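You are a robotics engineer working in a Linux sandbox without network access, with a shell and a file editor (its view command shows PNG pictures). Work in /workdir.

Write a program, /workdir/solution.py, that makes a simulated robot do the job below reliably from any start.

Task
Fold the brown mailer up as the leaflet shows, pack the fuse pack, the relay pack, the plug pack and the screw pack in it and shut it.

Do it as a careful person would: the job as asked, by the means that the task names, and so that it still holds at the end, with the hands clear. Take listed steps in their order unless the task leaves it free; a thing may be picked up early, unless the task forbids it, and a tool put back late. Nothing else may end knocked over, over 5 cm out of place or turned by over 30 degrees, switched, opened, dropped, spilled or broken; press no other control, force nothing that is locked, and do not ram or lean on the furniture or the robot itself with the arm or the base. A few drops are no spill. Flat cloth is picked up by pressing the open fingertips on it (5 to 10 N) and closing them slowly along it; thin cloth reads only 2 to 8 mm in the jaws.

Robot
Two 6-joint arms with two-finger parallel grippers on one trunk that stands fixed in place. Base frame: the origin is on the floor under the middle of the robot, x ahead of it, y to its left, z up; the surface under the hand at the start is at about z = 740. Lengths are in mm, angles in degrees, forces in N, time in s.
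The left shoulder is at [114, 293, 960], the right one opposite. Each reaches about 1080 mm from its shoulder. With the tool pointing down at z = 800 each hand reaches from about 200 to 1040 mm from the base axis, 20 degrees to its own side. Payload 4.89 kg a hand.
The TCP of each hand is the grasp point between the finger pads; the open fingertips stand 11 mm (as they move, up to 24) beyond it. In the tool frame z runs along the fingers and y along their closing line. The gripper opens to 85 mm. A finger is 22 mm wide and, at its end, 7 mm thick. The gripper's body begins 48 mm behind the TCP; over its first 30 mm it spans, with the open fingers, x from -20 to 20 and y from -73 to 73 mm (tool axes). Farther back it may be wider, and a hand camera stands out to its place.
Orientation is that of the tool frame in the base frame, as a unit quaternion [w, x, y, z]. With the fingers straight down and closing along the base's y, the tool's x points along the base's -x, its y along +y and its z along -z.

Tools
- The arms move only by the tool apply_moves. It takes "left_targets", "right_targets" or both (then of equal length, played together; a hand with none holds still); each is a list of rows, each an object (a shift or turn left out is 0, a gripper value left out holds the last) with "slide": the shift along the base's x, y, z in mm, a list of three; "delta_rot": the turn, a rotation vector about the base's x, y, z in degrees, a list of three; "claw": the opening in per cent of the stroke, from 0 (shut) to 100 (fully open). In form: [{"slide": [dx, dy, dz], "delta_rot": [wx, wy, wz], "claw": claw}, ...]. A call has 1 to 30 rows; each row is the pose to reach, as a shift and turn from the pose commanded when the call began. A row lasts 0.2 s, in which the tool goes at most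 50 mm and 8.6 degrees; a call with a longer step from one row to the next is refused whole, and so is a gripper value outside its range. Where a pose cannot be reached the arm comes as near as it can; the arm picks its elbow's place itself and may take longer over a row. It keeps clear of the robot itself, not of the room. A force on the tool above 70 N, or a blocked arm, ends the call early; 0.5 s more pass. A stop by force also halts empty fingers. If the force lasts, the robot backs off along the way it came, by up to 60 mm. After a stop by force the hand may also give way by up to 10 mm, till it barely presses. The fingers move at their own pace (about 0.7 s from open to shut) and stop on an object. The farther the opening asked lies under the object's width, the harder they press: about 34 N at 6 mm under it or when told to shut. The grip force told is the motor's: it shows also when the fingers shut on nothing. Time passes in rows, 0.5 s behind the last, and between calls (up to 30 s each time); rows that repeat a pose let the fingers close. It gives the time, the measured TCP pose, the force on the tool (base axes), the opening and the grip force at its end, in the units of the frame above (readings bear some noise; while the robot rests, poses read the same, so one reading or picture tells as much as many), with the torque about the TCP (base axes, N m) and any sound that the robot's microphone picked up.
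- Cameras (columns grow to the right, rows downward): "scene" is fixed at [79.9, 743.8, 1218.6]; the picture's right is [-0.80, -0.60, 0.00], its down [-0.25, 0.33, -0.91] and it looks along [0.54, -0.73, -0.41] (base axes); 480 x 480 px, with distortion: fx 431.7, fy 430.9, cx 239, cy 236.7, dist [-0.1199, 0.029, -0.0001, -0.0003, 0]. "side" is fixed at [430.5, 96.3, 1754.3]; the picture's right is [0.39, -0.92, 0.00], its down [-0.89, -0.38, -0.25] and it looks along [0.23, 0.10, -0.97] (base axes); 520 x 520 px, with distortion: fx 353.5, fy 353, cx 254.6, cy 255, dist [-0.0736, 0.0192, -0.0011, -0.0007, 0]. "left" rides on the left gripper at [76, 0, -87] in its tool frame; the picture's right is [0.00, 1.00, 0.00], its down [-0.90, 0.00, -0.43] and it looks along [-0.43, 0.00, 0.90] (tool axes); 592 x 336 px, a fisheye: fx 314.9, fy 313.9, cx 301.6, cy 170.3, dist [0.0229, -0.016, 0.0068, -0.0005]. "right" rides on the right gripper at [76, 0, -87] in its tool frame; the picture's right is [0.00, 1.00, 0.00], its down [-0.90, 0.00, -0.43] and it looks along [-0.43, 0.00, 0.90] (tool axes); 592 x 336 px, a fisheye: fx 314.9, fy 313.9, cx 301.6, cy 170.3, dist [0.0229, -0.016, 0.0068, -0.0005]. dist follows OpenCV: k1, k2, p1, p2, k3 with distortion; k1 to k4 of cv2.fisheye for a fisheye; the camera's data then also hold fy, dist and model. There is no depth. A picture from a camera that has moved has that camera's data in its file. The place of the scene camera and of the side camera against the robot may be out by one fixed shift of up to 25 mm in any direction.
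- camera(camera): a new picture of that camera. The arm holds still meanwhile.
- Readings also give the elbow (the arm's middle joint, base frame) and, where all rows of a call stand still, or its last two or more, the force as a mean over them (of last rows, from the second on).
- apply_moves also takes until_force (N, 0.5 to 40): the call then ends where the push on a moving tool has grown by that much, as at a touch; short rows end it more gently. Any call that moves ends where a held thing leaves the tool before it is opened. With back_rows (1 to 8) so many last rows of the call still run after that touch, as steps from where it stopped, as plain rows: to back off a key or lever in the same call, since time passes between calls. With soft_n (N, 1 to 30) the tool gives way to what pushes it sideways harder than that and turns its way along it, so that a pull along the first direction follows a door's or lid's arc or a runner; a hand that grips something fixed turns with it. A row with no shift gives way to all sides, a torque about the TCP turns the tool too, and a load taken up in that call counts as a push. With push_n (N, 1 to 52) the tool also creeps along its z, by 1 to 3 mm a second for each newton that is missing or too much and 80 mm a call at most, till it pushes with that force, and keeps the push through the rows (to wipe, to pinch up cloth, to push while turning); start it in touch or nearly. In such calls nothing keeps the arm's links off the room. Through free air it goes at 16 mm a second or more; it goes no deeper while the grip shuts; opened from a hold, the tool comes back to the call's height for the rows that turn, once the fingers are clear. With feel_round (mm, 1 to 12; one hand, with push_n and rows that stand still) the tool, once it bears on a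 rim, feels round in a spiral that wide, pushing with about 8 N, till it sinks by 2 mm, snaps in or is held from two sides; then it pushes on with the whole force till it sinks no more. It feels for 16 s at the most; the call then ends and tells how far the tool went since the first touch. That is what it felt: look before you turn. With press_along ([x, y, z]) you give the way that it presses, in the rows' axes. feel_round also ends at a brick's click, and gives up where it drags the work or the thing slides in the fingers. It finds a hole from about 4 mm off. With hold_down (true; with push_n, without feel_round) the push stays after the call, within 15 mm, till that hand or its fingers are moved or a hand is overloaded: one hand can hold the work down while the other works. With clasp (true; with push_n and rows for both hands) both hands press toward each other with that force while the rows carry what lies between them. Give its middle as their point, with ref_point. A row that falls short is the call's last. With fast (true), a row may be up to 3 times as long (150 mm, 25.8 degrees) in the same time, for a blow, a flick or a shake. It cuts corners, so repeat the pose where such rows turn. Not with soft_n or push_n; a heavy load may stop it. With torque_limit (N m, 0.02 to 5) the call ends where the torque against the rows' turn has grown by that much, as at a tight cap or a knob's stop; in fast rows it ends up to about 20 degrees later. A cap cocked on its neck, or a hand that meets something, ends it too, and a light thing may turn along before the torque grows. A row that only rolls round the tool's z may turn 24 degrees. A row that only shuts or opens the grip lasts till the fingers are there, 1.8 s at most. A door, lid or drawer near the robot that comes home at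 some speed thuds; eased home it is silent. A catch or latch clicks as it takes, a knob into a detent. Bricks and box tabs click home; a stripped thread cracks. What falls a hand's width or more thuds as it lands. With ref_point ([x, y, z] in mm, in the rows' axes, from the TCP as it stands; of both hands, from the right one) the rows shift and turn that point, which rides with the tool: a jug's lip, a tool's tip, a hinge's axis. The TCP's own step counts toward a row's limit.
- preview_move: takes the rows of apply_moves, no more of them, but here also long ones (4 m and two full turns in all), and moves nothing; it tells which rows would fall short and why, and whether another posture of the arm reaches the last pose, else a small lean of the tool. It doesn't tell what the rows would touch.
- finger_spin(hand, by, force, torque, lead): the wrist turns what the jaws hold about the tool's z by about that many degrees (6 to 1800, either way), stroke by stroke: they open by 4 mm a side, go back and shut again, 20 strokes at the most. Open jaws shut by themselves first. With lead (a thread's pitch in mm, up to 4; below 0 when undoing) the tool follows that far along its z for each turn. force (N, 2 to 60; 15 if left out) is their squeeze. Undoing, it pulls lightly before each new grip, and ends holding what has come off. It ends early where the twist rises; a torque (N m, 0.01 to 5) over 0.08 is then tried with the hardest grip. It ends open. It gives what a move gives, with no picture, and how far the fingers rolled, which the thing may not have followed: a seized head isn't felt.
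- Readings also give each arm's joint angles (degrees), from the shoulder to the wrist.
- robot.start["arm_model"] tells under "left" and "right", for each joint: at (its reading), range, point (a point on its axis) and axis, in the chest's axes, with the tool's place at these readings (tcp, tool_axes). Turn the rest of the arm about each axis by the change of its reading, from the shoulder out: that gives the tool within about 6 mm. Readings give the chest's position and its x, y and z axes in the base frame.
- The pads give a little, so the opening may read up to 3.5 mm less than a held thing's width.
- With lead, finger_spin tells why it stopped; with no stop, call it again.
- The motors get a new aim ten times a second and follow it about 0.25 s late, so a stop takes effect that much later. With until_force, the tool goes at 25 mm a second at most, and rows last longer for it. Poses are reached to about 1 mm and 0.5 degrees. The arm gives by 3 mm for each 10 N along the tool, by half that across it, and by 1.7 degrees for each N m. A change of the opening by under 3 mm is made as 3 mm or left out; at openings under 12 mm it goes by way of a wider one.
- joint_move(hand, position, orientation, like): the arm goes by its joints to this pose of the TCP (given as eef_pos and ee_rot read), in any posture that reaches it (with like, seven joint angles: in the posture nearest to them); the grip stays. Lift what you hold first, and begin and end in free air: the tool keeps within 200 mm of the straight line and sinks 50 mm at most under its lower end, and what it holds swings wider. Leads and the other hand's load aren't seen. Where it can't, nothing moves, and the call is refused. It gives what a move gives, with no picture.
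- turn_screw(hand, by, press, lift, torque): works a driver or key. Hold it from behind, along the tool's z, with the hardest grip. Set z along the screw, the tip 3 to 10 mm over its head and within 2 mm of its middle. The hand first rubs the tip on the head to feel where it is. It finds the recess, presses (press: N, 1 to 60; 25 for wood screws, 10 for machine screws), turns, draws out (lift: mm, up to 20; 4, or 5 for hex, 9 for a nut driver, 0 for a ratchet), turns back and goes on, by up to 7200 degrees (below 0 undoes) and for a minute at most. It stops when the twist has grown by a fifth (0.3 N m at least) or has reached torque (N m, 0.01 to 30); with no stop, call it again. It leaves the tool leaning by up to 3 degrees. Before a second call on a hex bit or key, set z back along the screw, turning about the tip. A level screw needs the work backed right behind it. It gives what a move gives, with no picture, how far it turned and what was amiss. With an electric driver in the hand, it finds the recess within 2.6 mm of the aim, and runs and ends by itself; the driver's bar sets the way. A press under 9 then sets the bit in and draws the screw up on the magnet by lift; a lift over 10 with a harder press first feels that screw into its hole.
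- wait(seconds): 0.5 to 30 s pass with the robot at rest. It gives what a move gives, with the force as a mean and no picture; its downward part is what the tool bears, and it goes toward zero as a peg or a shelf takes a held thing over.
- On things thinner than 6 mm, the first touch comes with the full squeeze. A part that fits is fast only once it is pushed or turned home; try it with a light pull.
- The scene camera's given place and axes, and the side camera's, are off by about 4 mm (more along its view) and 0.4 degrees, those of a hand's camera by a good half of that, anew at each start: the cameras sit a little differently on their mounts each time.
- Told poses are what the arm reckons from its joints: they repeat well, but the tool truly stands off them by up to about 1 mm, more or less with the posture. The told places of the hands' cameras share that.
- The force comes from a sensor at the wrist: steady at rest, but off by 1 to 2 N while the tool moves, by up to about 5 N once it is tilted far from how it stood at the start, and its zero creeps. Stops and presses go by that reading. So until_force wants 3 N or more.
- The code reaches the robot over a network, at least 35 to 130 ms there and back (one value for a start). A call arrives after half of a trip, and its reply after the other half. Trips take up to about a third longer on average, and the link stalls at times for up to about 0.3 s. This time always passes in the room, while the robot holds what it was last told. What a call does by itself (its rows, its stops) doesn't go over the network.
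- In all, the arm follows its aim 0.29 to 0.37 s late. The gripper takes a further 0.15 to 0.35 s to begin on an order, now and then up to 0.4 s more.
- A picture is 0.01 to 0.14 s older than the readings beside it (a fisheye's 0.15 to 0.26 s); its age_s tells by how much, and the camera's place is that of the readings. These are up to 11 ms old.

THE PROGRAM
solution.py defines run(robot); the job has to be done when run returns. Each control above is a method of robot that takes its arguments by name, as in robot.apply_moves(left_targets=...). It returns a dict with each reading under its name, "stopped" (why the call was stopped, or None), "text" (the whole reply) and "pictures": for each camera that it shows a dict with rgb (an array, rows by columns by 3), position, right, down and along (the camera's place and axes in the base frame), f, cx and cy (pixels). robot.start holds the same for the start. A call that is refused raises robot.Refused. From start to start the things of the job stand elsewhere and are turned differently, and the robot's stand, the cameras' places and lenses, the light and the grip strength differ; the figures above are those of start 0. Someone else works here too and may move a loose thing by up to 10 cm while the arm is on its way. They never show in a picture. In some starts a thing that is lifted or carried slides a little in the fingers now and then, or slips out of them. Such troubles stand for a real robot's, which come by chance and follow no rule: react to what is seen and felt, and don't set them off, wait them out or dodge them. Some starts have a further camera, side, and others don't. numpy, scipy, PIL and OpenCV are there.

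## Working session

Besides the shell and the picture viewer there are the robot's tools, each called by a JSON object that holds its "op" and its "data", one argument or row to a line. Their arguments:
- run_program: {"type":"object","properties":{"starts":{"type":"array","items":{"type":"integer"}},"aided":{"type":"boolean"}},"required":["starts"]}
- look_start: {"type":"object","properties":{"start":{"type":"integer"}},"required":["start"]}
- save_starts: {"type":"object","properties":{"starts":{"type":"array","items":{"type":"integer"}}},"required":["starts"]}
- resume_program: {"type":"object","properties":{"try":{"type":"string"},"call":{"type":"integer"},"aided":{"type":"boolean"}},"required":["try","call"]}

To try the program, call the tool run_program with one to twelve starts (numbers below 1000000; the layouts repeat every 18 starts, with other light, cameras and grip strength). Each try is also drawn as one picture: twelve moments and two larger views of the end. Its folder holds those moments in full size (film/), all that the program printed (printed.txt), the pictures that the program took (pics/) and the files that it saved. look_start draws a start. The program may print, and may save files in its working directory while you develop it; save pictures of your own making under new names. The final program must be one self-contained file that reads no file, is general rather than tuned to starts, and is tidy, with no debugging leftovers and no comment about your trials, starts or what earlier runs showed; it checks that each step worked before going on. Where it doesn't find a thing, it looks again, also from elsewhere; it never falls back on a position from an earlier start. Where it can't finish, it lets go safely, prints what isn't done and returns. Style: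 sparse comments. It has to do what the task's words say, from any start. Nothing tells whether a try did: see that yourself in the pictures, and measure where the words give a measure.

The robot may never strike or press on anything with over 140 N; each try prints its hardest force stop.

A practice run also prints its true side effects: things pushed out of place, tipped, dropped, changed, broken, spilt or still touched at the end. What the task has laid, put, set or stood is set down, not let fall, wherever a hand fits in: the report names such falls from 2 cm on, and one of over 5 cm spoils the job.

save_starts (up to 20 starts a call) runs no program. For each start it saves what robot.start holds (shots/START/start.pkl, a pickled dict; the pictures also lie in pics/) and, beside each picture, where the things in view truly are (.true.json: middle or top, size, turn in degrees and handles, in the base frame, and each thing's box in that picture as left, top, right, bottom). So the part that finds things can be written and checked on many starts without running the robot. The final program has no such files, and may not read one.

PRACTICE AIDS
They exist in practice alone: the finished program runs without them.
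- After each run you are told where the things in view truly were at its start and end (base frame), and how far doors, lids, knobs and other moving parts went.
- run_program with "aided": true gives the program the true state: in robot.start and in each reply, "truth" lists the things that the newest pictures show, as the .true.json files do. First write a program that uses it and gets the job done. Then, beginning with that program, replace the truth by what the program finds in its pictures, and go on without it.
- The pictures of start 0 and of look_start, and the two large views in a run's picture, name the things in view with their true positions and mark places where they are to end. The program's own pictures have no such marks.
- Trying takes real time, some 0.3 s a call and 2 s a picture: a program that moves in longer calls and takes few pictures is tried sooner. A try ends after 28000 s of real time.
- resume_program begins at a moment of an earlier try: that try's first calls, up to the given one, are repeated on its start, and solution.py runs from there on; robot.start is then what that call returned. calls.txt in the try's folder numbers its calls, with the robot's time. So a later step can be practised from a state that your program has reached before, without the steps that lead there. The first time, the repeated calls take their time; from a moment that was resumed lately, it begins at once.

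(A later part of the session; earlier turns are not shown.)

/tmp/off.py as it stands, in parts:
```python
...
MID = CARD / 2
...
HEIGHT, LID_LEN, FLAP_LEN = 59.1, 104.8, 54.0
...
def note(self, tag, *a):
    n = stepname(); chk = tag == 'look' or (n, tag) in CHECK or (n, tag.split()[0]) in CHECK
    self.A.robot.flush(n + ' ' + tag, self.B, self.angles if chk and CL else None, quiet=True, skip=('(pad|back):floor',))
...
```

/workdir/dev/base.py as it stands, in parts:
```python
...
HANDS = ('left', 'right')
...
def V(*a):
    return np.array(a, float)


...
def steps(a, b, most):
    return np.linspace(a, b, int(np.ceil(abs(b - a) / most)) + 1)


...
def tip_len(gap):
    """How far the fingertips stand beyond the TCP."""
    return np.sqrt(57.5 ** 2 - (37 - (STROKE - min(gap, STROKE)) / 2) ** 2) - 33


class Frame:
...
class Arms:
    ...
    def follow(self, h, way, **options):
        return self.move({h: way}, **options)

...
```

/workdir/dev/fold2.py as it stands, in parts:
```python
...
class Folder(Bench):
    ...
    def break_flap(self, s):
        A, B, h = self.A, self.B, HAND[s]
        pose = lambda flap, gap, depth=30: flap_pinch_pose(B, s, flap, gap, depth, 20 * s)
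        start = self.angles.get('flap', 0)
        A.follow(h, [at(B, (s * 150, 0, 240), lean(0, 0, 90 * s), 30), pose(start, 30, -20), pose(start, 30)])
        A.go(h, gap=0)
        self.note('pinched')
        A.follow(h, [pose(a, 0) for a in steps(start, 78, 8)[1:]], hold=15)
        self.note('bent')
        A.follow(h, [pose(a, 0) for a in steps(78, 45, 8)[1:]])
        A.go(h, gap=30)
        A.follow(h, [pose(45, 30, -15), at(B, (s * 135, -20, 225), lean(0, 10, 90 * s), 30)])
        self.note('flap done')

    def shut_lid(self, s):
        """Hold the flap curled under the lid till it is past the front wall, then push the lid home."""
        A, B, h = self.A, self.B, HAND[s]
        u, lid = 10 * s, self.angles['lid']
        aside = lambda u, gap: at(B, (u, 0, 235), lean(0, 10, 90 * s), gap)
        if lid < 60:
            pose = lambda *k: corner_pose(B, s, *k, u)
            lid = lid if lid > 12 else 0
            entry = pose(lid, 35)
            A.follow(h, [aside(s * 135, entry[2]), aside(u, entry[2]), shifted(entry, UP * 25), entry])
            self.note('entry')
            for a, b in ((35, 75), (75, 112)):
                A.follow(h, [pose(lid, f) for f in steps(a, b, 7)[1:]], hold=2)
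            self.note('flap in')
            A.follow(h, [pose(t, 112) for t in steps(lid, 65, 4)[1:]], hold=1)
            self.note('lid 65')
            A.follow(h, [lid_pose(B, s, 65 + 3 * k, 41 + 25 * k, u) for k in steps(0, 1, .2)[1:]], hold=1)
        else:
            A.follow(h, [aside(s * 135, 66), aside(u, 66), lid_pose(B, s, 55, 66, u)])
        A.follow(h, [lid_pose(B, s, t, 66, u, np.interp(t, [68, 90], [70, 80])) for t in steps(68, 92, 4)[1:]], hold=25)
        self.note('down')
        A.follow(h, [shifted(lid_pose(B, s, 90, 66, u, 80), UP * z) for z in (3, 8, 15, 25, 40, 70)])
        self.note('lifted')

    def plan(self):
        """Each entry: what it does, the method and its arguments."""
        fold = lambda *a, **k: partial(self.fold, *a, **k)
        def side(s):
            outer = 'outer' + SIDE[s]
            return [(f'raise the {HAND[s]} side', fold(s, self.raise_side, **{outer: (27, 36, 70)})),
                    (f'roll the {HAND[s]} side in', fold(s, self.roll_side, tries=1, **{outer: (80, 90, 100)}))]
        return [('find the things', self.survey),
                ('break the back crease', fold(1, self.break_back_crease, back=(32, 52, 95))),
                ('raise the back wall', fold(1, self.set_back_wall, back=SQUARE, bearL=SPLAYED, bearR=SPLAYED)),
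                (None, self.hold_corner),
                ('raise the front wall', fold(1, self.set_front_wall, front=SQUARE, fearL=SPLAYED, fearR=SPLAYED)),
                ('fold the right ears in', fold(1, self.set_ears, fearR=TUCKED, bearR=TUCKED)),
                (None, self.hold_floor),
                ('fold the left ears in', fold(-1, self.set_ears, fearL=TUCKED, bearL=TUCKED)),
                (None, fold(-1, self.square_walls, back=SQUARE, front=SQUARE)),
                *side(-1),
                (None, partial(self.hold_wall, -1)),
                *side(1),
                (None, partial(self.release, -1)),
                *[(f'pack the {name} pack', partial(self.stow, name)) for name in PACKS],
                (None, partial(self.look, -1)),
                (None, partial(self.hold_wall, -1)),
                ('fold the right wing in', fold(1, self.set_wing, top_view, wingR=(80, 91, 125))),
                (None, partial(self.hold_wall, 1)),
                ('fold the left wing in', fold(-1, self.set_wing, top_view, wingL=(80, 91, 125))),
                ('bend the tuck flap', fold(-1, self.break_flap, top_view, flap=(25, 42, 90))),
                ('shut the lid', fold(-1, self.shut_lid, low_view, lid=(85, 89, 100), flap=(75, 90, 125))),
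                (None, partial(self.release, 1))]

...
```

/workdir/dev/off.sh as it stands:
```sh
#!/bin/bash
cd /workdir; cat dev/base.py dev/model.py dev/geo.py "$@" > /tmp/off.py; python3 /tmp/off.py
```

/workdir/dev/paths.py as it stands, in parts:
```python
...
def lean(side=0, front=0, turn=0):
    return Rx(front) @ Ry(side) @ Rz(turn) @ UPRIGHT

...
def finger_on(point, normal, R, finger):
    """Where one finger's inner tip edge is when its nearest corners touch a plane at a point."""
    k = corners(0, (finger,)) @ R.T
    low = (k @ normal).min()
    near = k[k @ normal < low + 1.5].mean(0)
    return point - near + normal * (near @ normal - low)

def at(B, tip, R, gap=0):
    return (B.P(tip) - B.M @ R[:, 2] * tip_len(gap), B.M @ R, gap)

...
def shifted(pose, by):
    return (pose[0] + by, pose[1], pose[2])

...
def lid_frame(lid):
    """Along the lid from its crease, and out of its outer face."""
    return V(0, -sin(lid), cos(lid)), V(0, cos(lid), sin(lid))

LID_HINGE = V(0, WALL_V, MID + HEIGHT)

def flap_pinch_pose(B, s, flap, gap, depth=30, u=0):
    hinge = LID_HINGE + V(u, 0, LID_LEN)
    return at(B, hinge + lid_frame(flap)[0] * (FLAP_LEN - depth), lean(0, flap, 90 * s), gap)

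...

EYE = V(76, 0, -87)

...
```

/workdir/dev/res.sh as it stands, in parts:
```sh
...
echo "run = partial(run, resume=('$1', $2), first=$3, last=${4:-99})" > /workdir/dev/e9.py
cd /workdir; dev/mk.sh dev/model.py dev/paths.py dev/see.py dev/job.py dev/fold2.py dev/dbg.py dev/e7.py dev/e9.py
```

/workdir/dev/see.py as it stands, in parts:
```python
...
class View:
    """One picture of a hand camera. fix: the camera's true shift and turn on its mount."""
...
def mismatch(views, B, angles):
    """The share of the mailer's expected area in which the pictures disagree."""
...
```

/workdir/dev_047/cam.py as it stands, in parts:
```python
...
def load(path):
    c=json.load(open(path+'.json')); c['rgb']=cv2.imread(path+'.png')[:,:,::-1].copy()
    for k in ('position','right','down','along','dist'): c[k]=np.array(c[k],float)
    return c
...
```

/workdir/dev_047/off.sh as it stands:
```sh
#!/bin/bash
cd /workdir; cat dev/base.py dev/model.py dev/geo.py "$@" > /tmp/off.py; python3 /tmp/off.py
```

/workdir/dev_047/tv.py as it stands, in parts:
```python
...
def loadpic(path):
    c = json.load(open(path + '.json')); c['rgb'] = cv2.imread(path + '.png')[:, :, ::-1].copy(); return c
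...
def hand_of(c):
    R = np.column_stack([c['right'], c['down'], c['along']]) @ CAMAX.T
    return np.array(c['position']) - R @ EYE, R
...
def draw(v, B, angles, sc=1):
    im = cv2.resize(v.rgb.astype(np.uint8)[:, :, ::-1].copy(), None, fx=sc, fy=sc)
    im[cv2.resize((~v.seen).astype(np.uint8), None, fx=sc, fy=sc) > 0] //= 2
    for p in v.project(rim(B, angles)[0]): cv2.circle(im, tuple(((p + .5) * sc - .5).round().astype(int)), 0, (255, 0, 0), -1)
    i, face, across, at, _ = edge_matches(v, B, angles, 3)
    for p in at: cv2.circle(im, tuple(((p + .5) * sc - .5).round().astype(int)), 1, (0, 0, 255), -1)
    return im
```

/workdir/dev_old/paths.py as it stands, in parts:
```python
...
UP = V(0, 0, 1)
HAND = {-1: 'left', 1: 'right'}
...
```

```bash
cd /workdir; sed -i 's/ or re.search(r.dragged (15|17|19|21)., l)//' dev/S; dev/S; tail -60 runs/050_start19/log.txt | cut -c1-200
```

```text
== 050_start19 [391 783s] DON limits 384 876  
  1    STOP 66 stopped in row 5 (right hand): the force on the tool passed its limit at 70 N (the readings are from after the
  1 [68 109s] slid  | box [-11.2  -4.7   1.9] -3 t0 | l [-121  122    0] F[ 3 -1  7] g0 | r [123 122   0] F[ 3 -2  6] g0
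  1 [93 143s] scooped  back=3 | box [0.5 0.2 4.9] -0 t3 | r [  -1 -124    6] F[ 2 -4 -1] g40
  1 [95 153s] up  back=109 front=5 | box [-0.4 72.2 52.9] -0 t109 | r [  2  94 150] F[ 1 -2  0] g40
 25 [374 749s] RETRY ['lid']  | l [-135   -7  166] F[-1  1  0] g30
    shares 0.79 0.96
== 050_start27 [380 725s] DON limits 384 876  
  1 [68 97s] slid  | box [-7.1 -3.8  1. ] -2 t0 | l [-120  121    0] F[3 0 8] g0 | r [123 122   0] F[ 2 -2  3] g0
  1 [93 128s] scooped  back=4 | box [0.2 0.1 5. ] -0 t4 | r [  -2 -125    6] F[ 3 -4  0] g40
  1 [95 139s] up  back=108 front=6 | box [-0.2 72.1 53. ] -0 t109 | r [  1  95 151] F[ 1 -3  0] g40
    shares 0.92 0.96
== 050_start34 [407 783s] DON limits 480 948  
  1 [22 30s] MOVED  | r [-240  157   40] F[0 0 0] g56
  1 [60 90s] slid  | box [12.  -4.   1.3] 3 t0 | l [122 122   0] F[-1  4  6] g0 | r [-123  122   -1] F[-3 -4  6] g0
  1 [76 119s] slid  | box [11.2 -4.6  1.3] 2 t0 | l [-123  122    0] F[-2  0  3] g0 | r [121 122   0] F[-3  1  5] g0
  1 [101 151s] scooped  back=4 | box [0.6 0.5 5.3] 1 t4 | r [   0 -124    6] F[ 2 -5  0] g40
  1 [103 161s] up  back=108 front=6 | box [ 0.1 72.6 53.3] 1 t109 | r [  2  95 150] F[ 1 -3  1] g40
 10 [198 411s] RETRY latch 
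 13 [240 485s] RETRY latch 
 18 [339 632s] stowed  | r [135   0 165] F[0 0 0] g30
    shares 0.76 0.95
[255 522s] stowed  h17 m0.7 err [1.1 0.2 0.2] -1
[255 522s] --- step 16  | l [-134    0  165] F[1 1 0] g30
[258 526s] relay at 120  h17 m0.6 err [1.  0.2 0.6] 0
[261 528s] relay at 34  h17 m0.5 err [1.  0.3 0.6] 0
[264 533s] grasped  | l [-342   68    4] F[0 2 0] g36
[268 543s] set down  | l [-29   2  24] F[1 1 1] g42
[274 550s] fit search=False share 0.96 spread 0.8  err [-1.   0.   0.4] -0.6
[274 550s] stowed  h17 m0.7 err [1.3 0.1 0.2] 1
[274 550s] --- step 17  | l [-135    0  165] F[ 1  1 -1] g30
[277 553s] plug at 120  h17 m0.6 err [-0.   0.3  0.6] -1
[280 555s] plug at 34  h17 m0.5 err [-0.4  0.5  0.6] -0
[283 560s] grasped  | r [356  18   4] F[ 0  0 -1] g38
[287 570s] set down  | r [29  2  7] F[ 0  0 -1] g44
[293 578s] fit search=False share 0.96 spread 0.9  err [ 0.1 -0.2  0.4] -0.5
[293 578s] stowed  h17 m1.7 err [3.2 1.4 0.2] 1
[293 578s] --- step 18  | r [134   0 165] F[ 0  0 -1] g30
[296 582s] screw at 120  h17 m0.7 err [-0.1  0.2  0.6] -0
[299 585s] screw at 34  h17 m0.5 err [-0.6  0.9  0.6] -0
[302 590s] grasped  | r [459 -16   4] F[ 0  0 -1] g34
[306 600s] set down  | r [29  2 25] F[-1  0  0] g40
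[312 607s] fit search=False share 0.95 spread 0.9  err [-0.1 -0.5  0.4] -0.5
[312 607s] stowed  h17 m0.7 err [1.1 0.5 0.2] 0
[312 607s] --- step 19  | r [136   0 164] F[ 0  0 -1] g30
[315 609s] fit search=False share 0.95 spread 0.9  err [-1.1  0.3  0.4] -0.6
[315 609s] --- step 20 
[317 614s] held  | l [-96 -16  55] F[-2 -6 30] g16
[320 616s] fit search=False share 0.93 spread 1.0  err [-0.1  0.1  0.4] -0.5
[320 616s] --- step 21 
[321 623s] wing 90  wingR=86 | r [ 87  15 112] F[ 2  1 -2] g0
[323 634s] overbent  lid=-3 wingR=152 | r [ 51  29 112] F[ 2 -1 -2] g0
[324 637s] wing done  wingR=90 | r [149  16 143] F[ 1 -1 -2] g0
[330 648s] fit search=False share 0.92 spread 0.6  err [0.  0.1 0.4] -0.5 lid=-1/-2 wingR=91/90
[330 648s] --- step 22  | l [-97 -15  55] F[ 0 -2 33] g17 | r [135  -1 165] F[0 0 0] g30
[332 654s] held  | r [ 96 -16  55] F[ 2 -7 30] g16
[337 662s] fit search=False share 0.93 spread 1.3  err [-0.5 -0.2  0.4] -0.7 innerL=90/86
[337 662s] --- step 23  innerR=87 topR=94 | l [-135   -1  165] F[0 1 0] g30
[338 668s] wing 90  wingL=87 | l [-87  16 113] F[-2  2  2] g0
[340 680s] overbent  wingL=154 | l [-51  30 112] F[-1  0  2] g0 | r [ 97 -14  55] F[ 1 -4 33] g16
[341 682s] wing done  wingL=91 | l [-149   17  144] F[1 1 2] g0
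[347 692s] fit search=False share 0.96 spread 0.7  err [0.5 0.5 0.4] -0.4 innerL=90/86 wingL=92/91
[347 692s] --- step 24  | l [-135   -1  165] F[0 1 0] g30
[349 696s] pinched  lid=0 | l [-20  54 188] F[0 0 0] g3
[350 702s] bent  flap=77 | l [-20  30 171] F[0 3 4] g3
[353 708s] flap done  flap=42 | l [-135  -19  226] F[0 2 0] g30
[359 716s] fit search=False share 0.94 spread 0.6  err [ 0.3 -0.   0.4] -0.4 innerL=90/86 topR=90/94 flap=41/42
[359 716s] --- step 25  | l [-135    0  165] F[0 1 1] g30
[360 719s] entry  | l [-10  53 187] F[0 0 1] g16
[362 725s] flap in  flap=106 lid=8 | l [-10  38 153] F[-1 -1  9] g34
[363 730s] lid 65  flap=112 lid=62 | l [-10 -26  81] F[1 1 3] g41
[366 740s] down  flap=8 lid=92 | box [0.8 4.  0.9] -2 t0 | l [-10 -62  58] F[ -4 -11  10] g68 | r [ 97 -14  55] F[ 1  3 33] g16
   STOP 367 stopped in row 6 (left hand): the held thing left the tool; the commanded pose is now the measured one
[368 743s] lifted  flap=28 lid=56 | box [0.8 4.  0.9] -2 t0 | l [-10 -58 127] F[1 1 0] g66
[374 749s] fit search=False share 0.84 spread 0.7  err [-0.   0.1  0.4] 0.5 lid=85/56 innerL=90/86 topR=90/94 flap=89/28
[374 749s] RETRY ['lid']  | l [-135   -7  166] F[-1  1  0] g30
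[377 760s] down  lid=87 | l [-10 -58  58] F[1 2 8] g67
[378 762s] lifted  flap=33 lid=56 | l [-10 -59 127] F[1 2 0] g66
[384 769s] fit search=False share 0.87 spread 0.7  err [-0.   0.4  0.4] 0.5 back=91/91 lid=87/56 innerL=90/86 topR=90/94 flap=90/33
[384 769s] --- step 26  | l [-135    0  165] F[0 1 0] g30
[389 778s] fit search=False share 0.88 spread 0.9  err [0.3 0.3 0.4] -0.1 lid=84/51 innerL=90/86 flap=90/33
[391 783s] DONE  lid=51 | l [-324  -33  216] F[0 1 0] g30 | r [335 -32 216] F[-1  0 -1] g30
```

View /workdir/runs/050_start19/film.png

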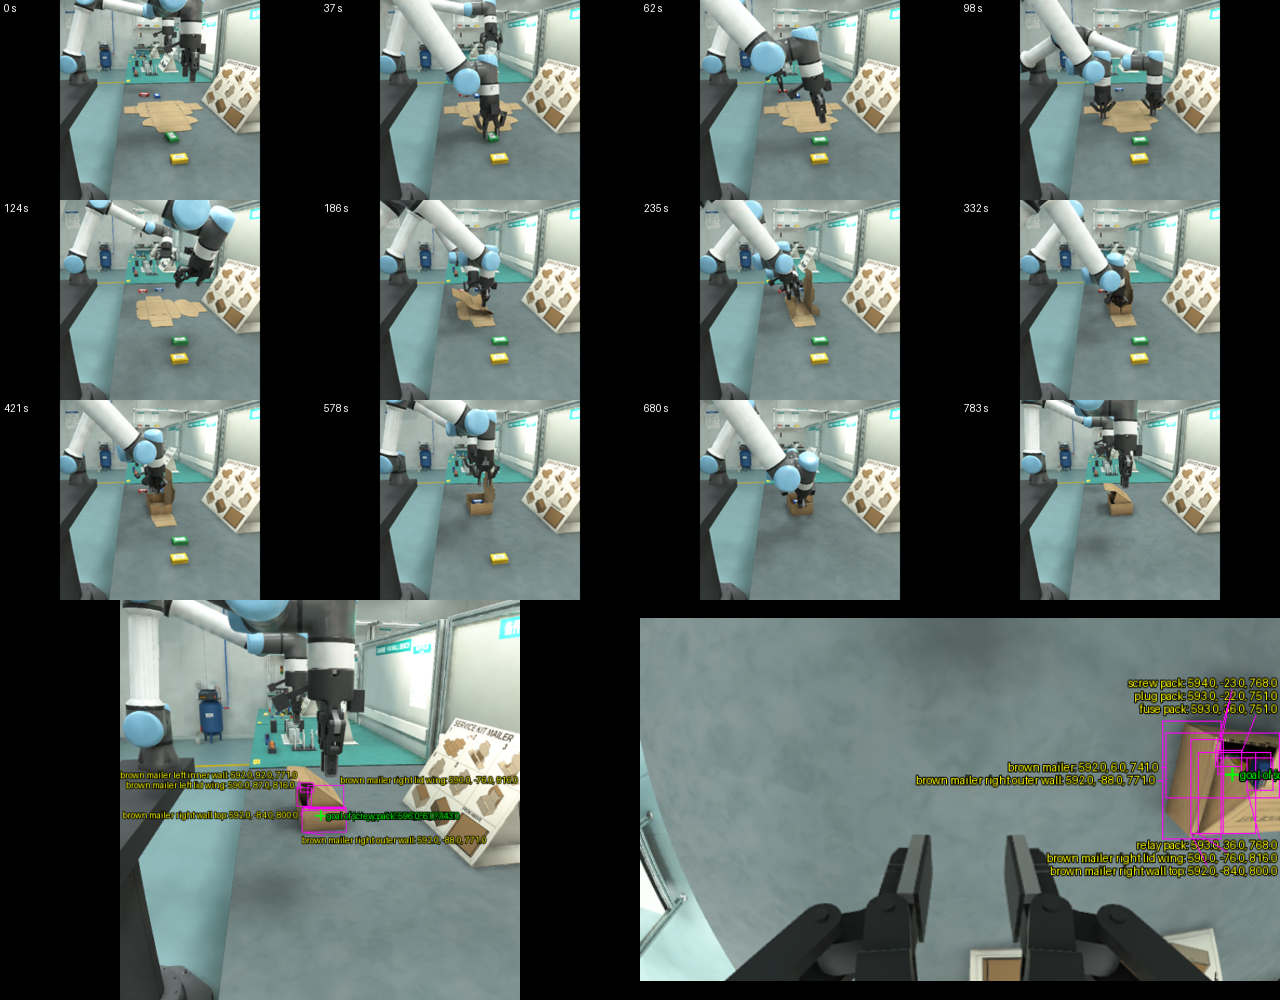

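```bash
cd /workdir; ls runs/050_start19/pics | tail -12; cat dev/mont.py; cat dev/o7.py dev/tv.py dev/o8.py; grep -h -E "lid 65|down |flap in|lifted" runs/04[67]*/log.txt runs/050*/log.txt | grep -v "set down" | cut -c1-150
```

```text
409_left.json
409_left.png
421_left.json
421_left.png
424_left.json
424_left.png
432_left.json
432_left.png
435_left.json
435_left.png
440_right.json
440_right.png
import sys
from PIL import Image, ImageDraw
# mont.py out cols scale files...
out,cols,sc=sys.argv[1],int(sys.argv[2]),float(sys.argv[3]); fs=sys.argv[4:]
ims=[Image.open(f).convert('RGB') for f in fs]
ims=[i.resize((int(i.width*sc),int(i.height*sc)),Image.LANCZOS) for i in ims]
w=max(i.width for i in ims); h=max(i.height for i in ims)
W=Image.new('RGB',(w*cols,h*((len(ims)+cols-1)//cols)))
for k,(i,f) in enumerate(zip(ims,fs)):
    ImageDraw.Draw(i).text((3,3),f.split('/')[-1][:-4],fill=(255,0,0),font_size=16); W.paste(i,((k%cols)*w,(k//cols)*h))
W.save(out)
import os
def looks(run):
    """(step, view, prior B, prior angles, post angles, true B) for each look of a run's folding steps"""
    d = f'/workdir/runs/{run}'
    cams = [int(l.split()[0]) for l in open(d + '/calls.txt') if 'camera' in l]
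    pics = [f[:-4] for f in sorted(glob.glob(d + '/pics/*.png')) if '/000_' not in f]
    sts = sorted(int(f[-7:-4]) for f in glob.glob(d + '/st*.pkl'))
    get = lambda c: pickle.load(open(f'{d}/st{c:03d}.pkl', 'rb'))
    step = None
    for l in open(d + '/log.txt'):
        m = re.search(r'--- step (\S+)', l)
        if m: step = m.group(1)
        m = re.match(r'\[(\d+) .*fit search=False.*err \[([^\]]*)\] (\S+)', l)
        if m and step:
            c = int(m.group(1)); pic = pics[cams.index(c)]; h = pic.split('_')[-1]
            pre, post = get(max(k for k in sts if k < c)), get(c)
            cam = loadpic(pic)
            g = {k: (post['cmd'][0][k], post['cmd'][1][k], 0) for k in HANDS}; g[h] = (*hand_of(cam), 30)
            Bp = Frame(*post['B']); e = V(*m.group(2).split()) * (1, 1, 0)
            yield step, View(cam, h, g, post['fix'][h]), Frame(*pre['B']), pre['angles'], post['angles'], Frame(Bp.P(-e), Bp.yaw - float(m.group(3)))
import json, glob, time
def loadpic(path):
    c = json.load(open(path + '.json')); c['rgb'] = cv2.imread(path + '.png')[:, :, ::-1].copy(); return c
CAMAX = np.array([[0, 1, 0], [-.9026, 0, -.4305], [-.4305, 0, .9026]]).T
def hand_of(c):
    R = np.column_stack([c['right'], c['down'], c['along']]) @ CAMAX.T
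    return np.array(c['position']) - R @ EYE, R
def things(n):
    T = {}
    for f in glob.glob(f'/workdir/shots/{n}/pics/*.true.json'):
        for t in json.load(open(f))['things']: T[t['name']] = t
    return T
def survey_views(n, fix):
    out = []
    for f in sorted(glob.glob(f'/workdir/runs/036_start{n}/pics/*_[lr]*.png'))[2:]:
        c = loadpic(f[:-4]); h = f[:-4].split('_')[-1]
        out.append(View(c, h, {h: (*hand_of(c), 85)}, fix[h]))
    return out
def draw(v, B, angles, sc=1):
    im = cv2.resize(v.rgb.astype(np.uint8)[:, :, ::-1].copy(), None, fx=sc, fy=sc)
    im[cv2.resize((~v.seen).astype(np.uint8), None, fx=sc, fy=sc) > 0] //= 2
    for p in v.project(rim(B, angles)[0]): cv2.circle(im, tuple(((p + .5) * sc - .5).round().astype(int)), 0, (255, 0, 0), -1)
    i, face, across, at, _ = edge_matches(v, B, angles, 3)
    for p in at: cv2.circle(im, tuple(((p + .5) * sc - .5).round().astype(int)), 1, (0, 0, 255), -1)
    return im
import collections
res = collections.defaultdict(list)
NEW = {'0': ['back'], '1': ['back'], '2': ['front'], '3': ['fearR', 'bearR'], '5': ['fearL', 'bearL'], '7': ['outerL'], '11': ['outerR'], '22': ['wingR'], '25': ['wingL'], '26': ['flap'], '27': ['lid', 'flap'],
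       '1f': ['front'], '2f': ['fearR', 'bearR'], '4f': ['fearL', 'bearL'], '5f': ['outerL'], '10f': ['outerR'], '21f': ['wingR'], '24f': ['wingL'], '25f': ['flap'], '26f': ['lid']}
rng = list(range(-40, 121, 10))
print(' ' * 12, *[f'{a:4}' for a in rng])
for run in ('047_start18', '047_start24', '047_start29'):
    for step, v, B, pre, post, T in looks(run):
        for key in (step, step + 'f'):
            for n in NEW.get(key, []):
                m = np.array([mismatch([v], B, {**post, n: a}) for a in rng])
                res[key, n].append((m - mismatch([v], B, post)) * 100)
for k, m in res.items():
    print(f'{k[0]:>4} {k[1]:7}', *[f'{x:4.0f}' if abs(x) > 9.5 else f'{x:4.1f}' for x in np.min(m, 0)])
[305 635s] flap in  flap=106 lid=8 | l [ -9  39 153] F[ 0 -1  9] g34
[308 640s] lid 65  flap=109 lid=63 | l [ -9 -26  82] F[ 2 -3  4] g41
[310 646s] down  flap=90 lid=90 | l [ -9 -57  56] F[1 3 2] g66
[311 648s] lifted  | l [ -9 -57 126] F[1 1 0] g66
[323 647s] flap in  flap=102 lid=8 | l [-10  38 154] F[-1 -1  9] g35
[326 652s] lid 65  flap=102 lid=70 | l [-10 -28  82] F[ 2 -4  1] g42
[328 658s] down  flap=90 lid=89 | l [-10 -59  56] F[0 1 2] g67
[329 660s] lifted  | l [-10 -59 127] F[ 0 -1 -1] g66
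[344 664s] flap in  flap=102 lid=8 | l [-10  38 154] F[-2 -1  8] g35
[347 669s] lid 65  lid=76 | l [-10 -28  81] F[-3 -6  1] g39
[349 675s] down  flap=91 lid=89 | l [-10 -59  56] F[0 1 0] g66
[350 677s] lifted  | l [-10 -58 127] F[ 0  0 -2] g66
[369 737s] flap in  flap=105 lid=8 | l [-10  39 153] F[-1 -2 10] g36
[372 743s] lid 65  lid=74 | l [-10 -28  81] F[-2 -6  4] g40
[374 749s] down  flap=91 lid=88 | l [-10 -58  58] F[1 1 5] g66
[375 751s] lifted  | l [-10 -59 127] F[ 0 -1  1] g66
[362 725s] flap in  flap=106 lid=8 | l [-10  38 153] F[-1 -1  9] g34
[363 730s] lid 65  flap=112 lid=62 | l [-10 -26  81] F[1 1 3] g41
[366 740s] down  flap=8 lid=92 | box [0.8 4.  0.9] -2 t0 | l [-10 -62  58] F[ -4 -11  10] g68 | r [ 97 -14  55] F[ 1  3 33] g16
[368 743s] lifted  flap=28 lid=56 | box [0.8 4.  0.9] -2 t0 | l [-10 -58 127] F[1 1 0] g66
[377 760s] down  lid=87 | l [-10 -58  58] F[1 2 8] g67
[378 762s] lifted  flap=33 lid=56 | l [-10 -59 127] F[1 2 0] g66
[362 691s] flap in  flap=100 lid=9 | l [-10  39 155] F[-1 -2 10] g35
[363 696s] lid 65  flap=98 lid=78 | l [-10 -28  81] F[-2 -8  3] g42
[366 706s] down  flap=90 lid=90 | l [-10 -58  55] F[1 0 3] g66
[367 708s] lifted  | l [-10 -59 127] F[ 1 -1  0] g66
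[389 747s] flap in  flap=106 lid=8 | l [-10  38 153] F[ 0 -2  7] g34
[390 752s] lid 65  lid=62 | l [-10 -28  83] F[-1 -3  4] g42
[393 761s] down  flap=89 lid=90 | l [ -9 -59  54] F[-1  0  2] g66
[394 763s] lifted  | l [ -9 -59 127] F[-1  0 -1] g66
```

```bash
cd /workdir; P=runs/050_start19/pics; Q=runs/050_start27/pics; ls $Q | tail -8 | grep png; python3 dev/mont.py dev/m0.png 2 1 $P/421_left.png $P/424_left.png $P/435_left.png $P/440_right.png $(ls $Q/*.png | tail -3)
```

```text
408_left.png
419_left.png
423_left.png
428_right.png
```

View /workdir/dev/m0.png

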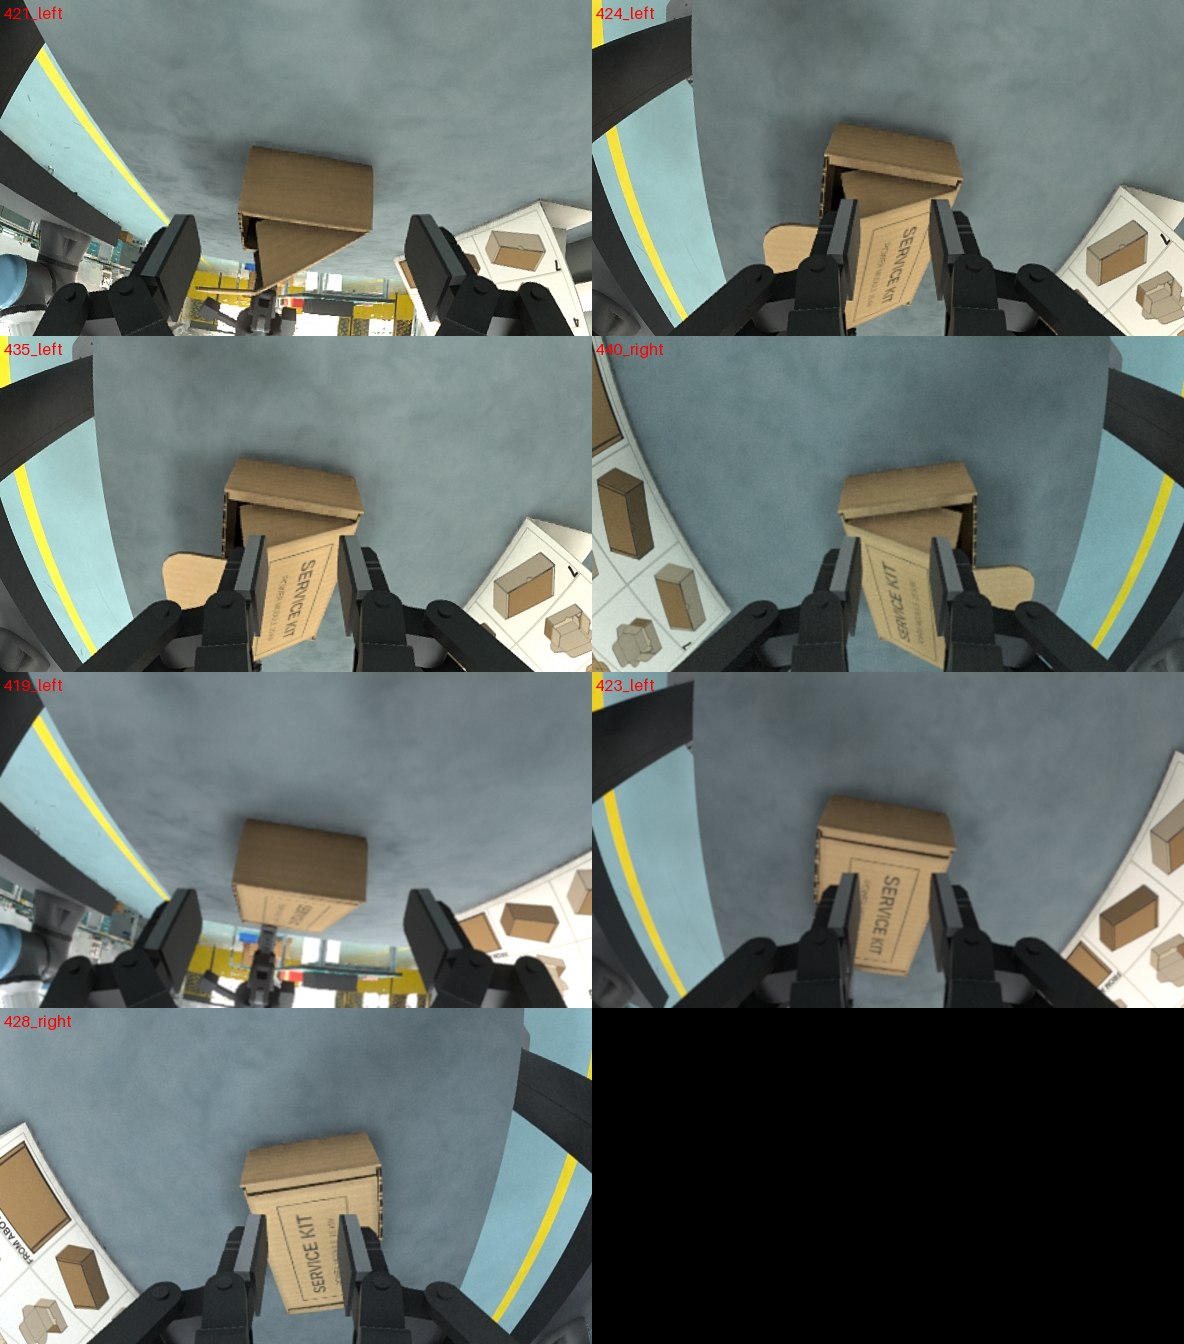

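```bash
cd /workdir; cat > dev/o10.py <<'E'
import pickle
def views_at(run, call, gaps):
    """the last len(gaps) pictures up to a call, with the state saved there"""
    d = f'/workdir/runs/{run}'
    cams = [int(l.split()[0]) for l in open(d + '/calls.txt') if 'camera' in l]
    pics = [f[:-4] for f in sorted(glob.glob(d + '/pics/*.png')) if '/000_' not in f]
    pics = pics[:]; cams = cams[-len(pics):]
    st = pickle.load(open(f'{d}/st{call:03d}.pkl', 'rb')); k = cams.index(call); out = []
    for pic, gap in zip(pics[k + 1 - len(gaps):], gaps):
        h = pic.split('_')[-1]; cam = loadpic(pic)
        g = {q: (st['cmd'][0][q], st['cmd'][1][q], 14) for q in HANDS}; g[h] = (*hand_of(cam), gap)
        out.append(View(cam, h, g, st['fix'][h]))
    return out, Frame(*st['B']), st['angles']
E
grep -n "fit search" runs/050_start27/log.txt | tail -2 | cut -c1-140
cat > dev/o11.py <<'E'
for run, call in (('050_start19', 374), ('050_start27', 373)):
    vs, B, an = views_at(run, call, (85, 30))
    print(run, '   ', *[f'{f:4}' for f in range(0, 121, 15)])
    for lid in (30, 40, 50, 55, 60, 70, 75, 80, 85, 89):
        print(f'{lid:15}', *[f'{100 * mismatch(vs, B, {**an, "lid": lid, "flap": f}):4.1f}' for f in range(0, 121, 15)])
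    cv2.imwrite(f'dev/{"a" if call == 374 else "b"}.png', np.hstack([np.vstack([draw(v, B, an), np.dstack([v.card * 200 + v.seen * 50] * 3).astype(np.uint8)]) for v in vs]))
E
dev/off.sh dev/paths.py dev/see.py dev/tv.py dev/o10.py dev/o11.py
```

```text
158:[373 714s] fit search=False share 0.97 spread 0.7  err [-0.4 -0.1  0.3] 0.5 lid=85/90 innerL=90/85 topR=90/94 innerR=90/86 flap=90/90
160:[378 721s] fit search=False share 0.94 spread 0.9  err [0.4 0.7 0.3] 0.0 lid=83/90 innerL=90/86 innerR=90/86
050_start19        0   15   30   45   60   75   90  105  120
             30 37.8 37.8 37.8 37.8 37.8 37.8 37.8 37.8 37.8
             40 35.1 35.1 35.1 35.1 35.1 35.0 35.0 35.2 35.1
             50 33.5 33.5 33.5 33.3 33.5 34.2 34.1 33.8 33.5
             55 33.1 33.1 32.8 33.3 34.2 34.6 34.2 33.2 33.1
             60 33.1 33.2 33.8 34.9 35.8 35.6 34.7 33.5 33.3
             70 36.3 38.5 39.8 39.6 38.8 37.2 35.1 34.2 34.2
             75 40.6 41.6 41.6 40.9 39.4 37.4 34.9 34.4 34.4
             80 42.7 43.1 42.7 41.5 39.5 36.9 34.5 34.5 34.5
             85 44.1 44.1 43.4 41.5 38.9 35.9 34.5 34.5 34.5
             89 44.8 44.6 43.2 41.0 38.1 35.1 34.4 34.4 34.4
050_start27        0   15   30   45   60   75   90  105  120
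             30 40.3 40.3 40.3 40.3 40.3 40.3 40.3 40.3 40.3
             40 38.0 38.0 38.0 38.0 38.0 38.0 38.3 38.1 38.0
             50 36.9 36.9 36.9 37.3 38.0 38.6 38.2 37.2 36.9
             55 36.7 36.8 37.4 38.2 39.2 39.2 38.3 37.1 36.7
             60 37.0 37.4 38.5 40.0 40.3 39.6 38.4 36.9 36.6
             70 41.3 42.9 43.2 42.7 41.7 39.7 38.1 36.7 36.6
             75 44.0 44.5 44.2 43.4 41.8 39.4 37.1 36.6 36.5
             80 45.3 45.3 44.8 43.6 41.3 38.6 36.3 36.3 36.3
             85 46.1 45.8 45.1 43.1 40.2 37.2 35.9 35.9 35.9
             89 46.5 46.2 44.9 42.2 39.1 36.2 35.7 35.7 35.7
```

```bash
cd /workdir; python3 dev/mont.py dev/m0.png 1 .9 dev/a.png dev/b.png
```

```text
(no output)
```

View /workdir/dev/m0.png

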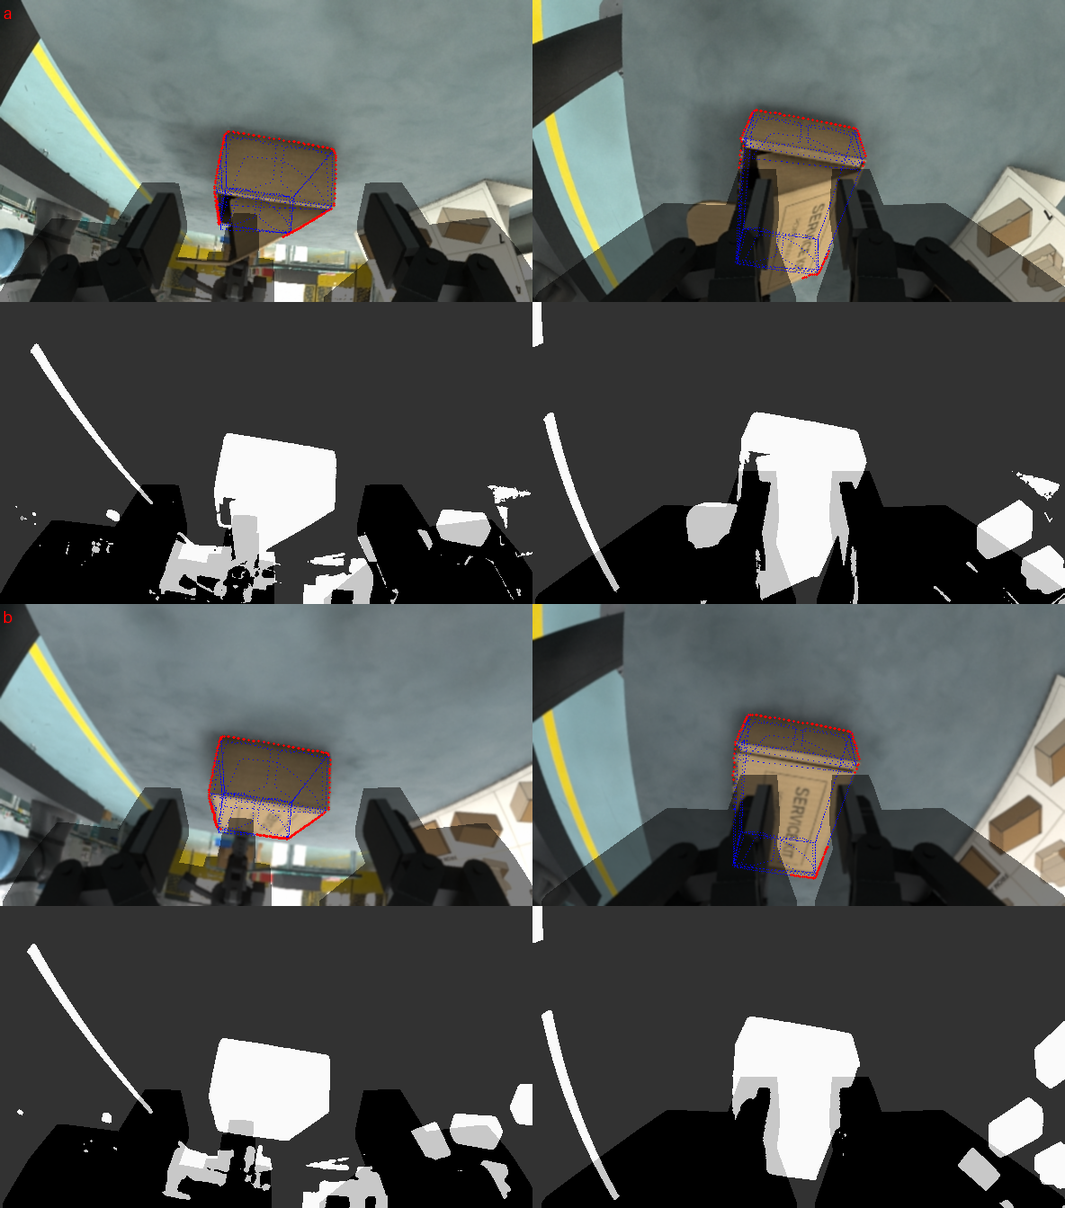

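```bash
cd /workdir; python3 - <<'E'
p='dev/paths.py'; s=open(p).read()
a=s.index('def flap_pinch_pose'); b=s.index('EYE = V(')
new='''def flap_pinch_pose(B, s, lid, flap, gap, depth=30):
    hinge = LID_HINGE + V(20 * s, 0, 0) + lid_frame(lid)[0] * LID_LEN
    return at(B, hinge + lid_frame(lid + flap)[0] * (FLAP_LEN - depth), lean(0, lid + flap, 90 * s), gap)

def lid_lean(s, lid):
    return lean(0, np.interp(lid, [0, 62, 80], [-12, 28, 4]), 90 * s)

def corner_pose(B, s, lid, flap):
    """One fingertip on the flap, the other on the lid, both from outside. The first stays above the front wall."""
    along, out = lid_frame(lid)
    hinge = LID_HINGE + V(10 * s, 0, 0) + along * LID_LEN
    down, n = lid_frame(lid + flap)
    R = lid_lean(s, lid)
    pad = finger_on(hinge + down * np.interp(lid, [62, 74], [34, 18]) + n * MID, n, R, s)
    across = -s * R[:, 1]
    gap = ((hinge - pad) @ out + MID) / (across @ out) + np.interp(flap - min(112, 176 - lid), [-27, -2], [5, 0])
    return at(B, pad + across * gap / 2, R, gap)

def lid_pose(B, s, lid):
    """The rear fingertip on the lid, the other ahead of the front wall."""
    along, out = lid_frame(lid)
    R = lid_lean(s, lid)
    gap = np.interp(lid, [74, 80], [35, 56])
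    pad = LID_HINGE + V(10 * s, 0, 0) + along * np.interp(lid, [74, 90], [72, 80]) + out * MID
    return at(B, pad + s * R[:, 1] * gap / 2, R, gap)

'''
open(p,'w').write(s[:a]+new+s[b:])
p='dev/fold2.py'; s=open(p).read()
s=s.replace("flap_pinch_pose(B, s, flap, gap, depth, 20 * s)","flap_pinch_pose(B, s, 0, flap, gap, depth)")
a=s.index('    def shut_lid'); b=s.index('    def plan(')
new='''    def shut_lid(self, s):
        """Hold the flap curled under the lid till it is well behind the front wall, then push the lid home."""
        A, B, h = self.A, self.B, HAND[s]
        lid = self.angles['lid']
        aside = lambda u, gap: at(B, (s * u, 0, 235), lean(0, 10, 90 * s), gap)
        if lid < 60:
            pose = partial(corner_pose, B, s)
            lid = lid if lid > 12 else 0
            entry = pose(lid, 35)
            A.follow(h, [aside(135, entry[2]), aside(10, entry[2]), shifted(entry, UP * 25), entry])
            self.note('entry')
            for a, b in ((35, 75), (75, 112)):
                A.follow(h, [pose(lid, f) for f in steps(a, b, 7)[1:]], hold=2)
            self.note('flap in')
            A.follow(h, [pose(t, 112) for t in steps(lid, 62, 4)[1:]], hold=1)
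            self.note('lid 62')
            A.follow(h, [pose(t, 174 - t) for t in steps(62, 74, 2)[1:]], hold=1)
            self.note('lid 74')
        else:
            A.follow(h, [aside(135, 35), aside(10, 35), lid_pose(B, s, 55), lid_pose(B, s, 74)])
        A.follow(h, [lid_pose(B, s, t) for t in steps(74, 92, 2)[1:]], hold=25)
        self.note('down')
        A.follow(h, [shifted(lid_pose(B, s, 90), UP * z) for z in (3, 8, 15, 25, 40, 70)])
        self.note('lifted')

'''
open(p,'w').write(s[:a]+new+s[b:])
E
cat > dev/o12.py <<'E'
B = Frame((0,0,0),0)
def show(tag, pose):
    p,R,g = pose; tip = p + R[:,2]*tip_len(g); a = -(-1)*R[:,1]
    f, r = tip - a*g/2, tip + a*g/2
    print(tag, 'gap %.1f'%g, 'front', f[1:].round(1), 'front outer', (f - a*6.5)[1:].round(1), 'rear', r[1:].round(1))
for t in (0, 30, 58, 62): show(f'c{t}', corner_pose(B,-1,t,112))
for t in steps(62,74,2): show(f'c{t}', corner_pose(B,-1,t,174-t))
for t in steps(74,92,2): show(f'l{t}', lid_pose(B,-1,t))
E
dev/off.sh dev/paths.py dev/o12.py; grep -n "step 2[45]" runs/050*/log.txt | cut -c1-70
```

```text
c0 gap 34.1 front [ 22.  153.7] front outer [ 15.6 155. ] rear [ 55.3 146.6]
c30 gap 36.1 front [-20.4 125.2] front outer [-26.8 124.3] rear [ 15.4 129.8]
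c58 gap 39.5 front [-42.1  82.7] front outer [-47.9  79.9] rear [-6.4 99.6]
c62 gap 40.2 front [-43.4  75.9] front outer [-49.1  72.9] rear [-7.9 94.8]
c62.0 gap 40.2 front [-43.4  75.9] front outer [-49.1  72.9] rear [-7.9 94.8]
c64.0 gap 39.9 front [-44.8  75.3] front outer [-50.6  72.5] rear [-8.7 92.4]
c66.0 gap 39.8 front [-46.   74.7] front outer [-52.   72.1] rear [-9.3 90. ]
c68.0 gap 39.8 front [-47.2  73.9] front outer [-53.3  71.7] rear [-9.8 87.6]
c70.0 gap 40.0 front [-48.2  73.2] front outer [-54.4  71.2] rear [-10.   85.1]
c72.0 gap 40.4 front [-49.1  72.4] front outer [-55.4  70.7] rear [-10.1  82.6]
c74.0 gap 41.0 front [-49.9  71.5] front outer [-56.3  70.2] rear [-9.8 80. ]
l74.0 gap 35.0 front [-49.1  74.2] front outer [-55.4  72.9] rear [-14.9  81.5]
l76.0 gap 42.0 front [-58.   72.5] front outer [-64.4  71.5] rear [-16.5  79.3]
l78.0 gap 49.0 front [-66.8  71.4] front outer [-73.2  70.6] rear [-18.1  77.1]
l80.0 gap 56.0 front [-75.5  70.8] front outer [-82.   70.3] rear [-19.6  74.7]
l82.0 gap 56.0 front [-76.9  68.4] front outer [-83.4  67.9] rear [-21.1  72.3]
l84.0 gap 56.0 front [-78.3  65.8] front outer [-84.8  65.4] rear [-22.4  69.7]
l86.0 gap 56.0 front [-79.6  63.2] front outer [-86.1  62.8] rear [-23.7  67.1]
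l88.0 gap 56.0 front [-80.8  60.5] front outer [-87.3  60.1] rear [-24.9  64.5]
l90.0 gap 56.0 front [-81.9  57.8] front outer [-88.3  57.3] rear [-26.   61.7]
l92.0 gap 56.0 front [-81.9  55. ] front outer [-88.3  54.5] rear [-26.   58.9]
runs/050_start19/log.txt:148:[347 692s] --- step 24  | l [-135   -1  1
runs/050_start19/log.txt:153:[359 716s] --- step 25  | l [-135    0  1
runs/050_start27/log.txt:147:[347 658s] --- step 24  back=89 | l [-135
runs/050_start27/log.txt:152:[359 683s] --- step 25  | l [-135   -1  1
runs/050_start34/log.txt:163:[374 716s] --- step 24  | l [-135   -2  1
runs/050_start34/log.txt:168:[386 739s] --- step 25  | l [-135   -1  1
```

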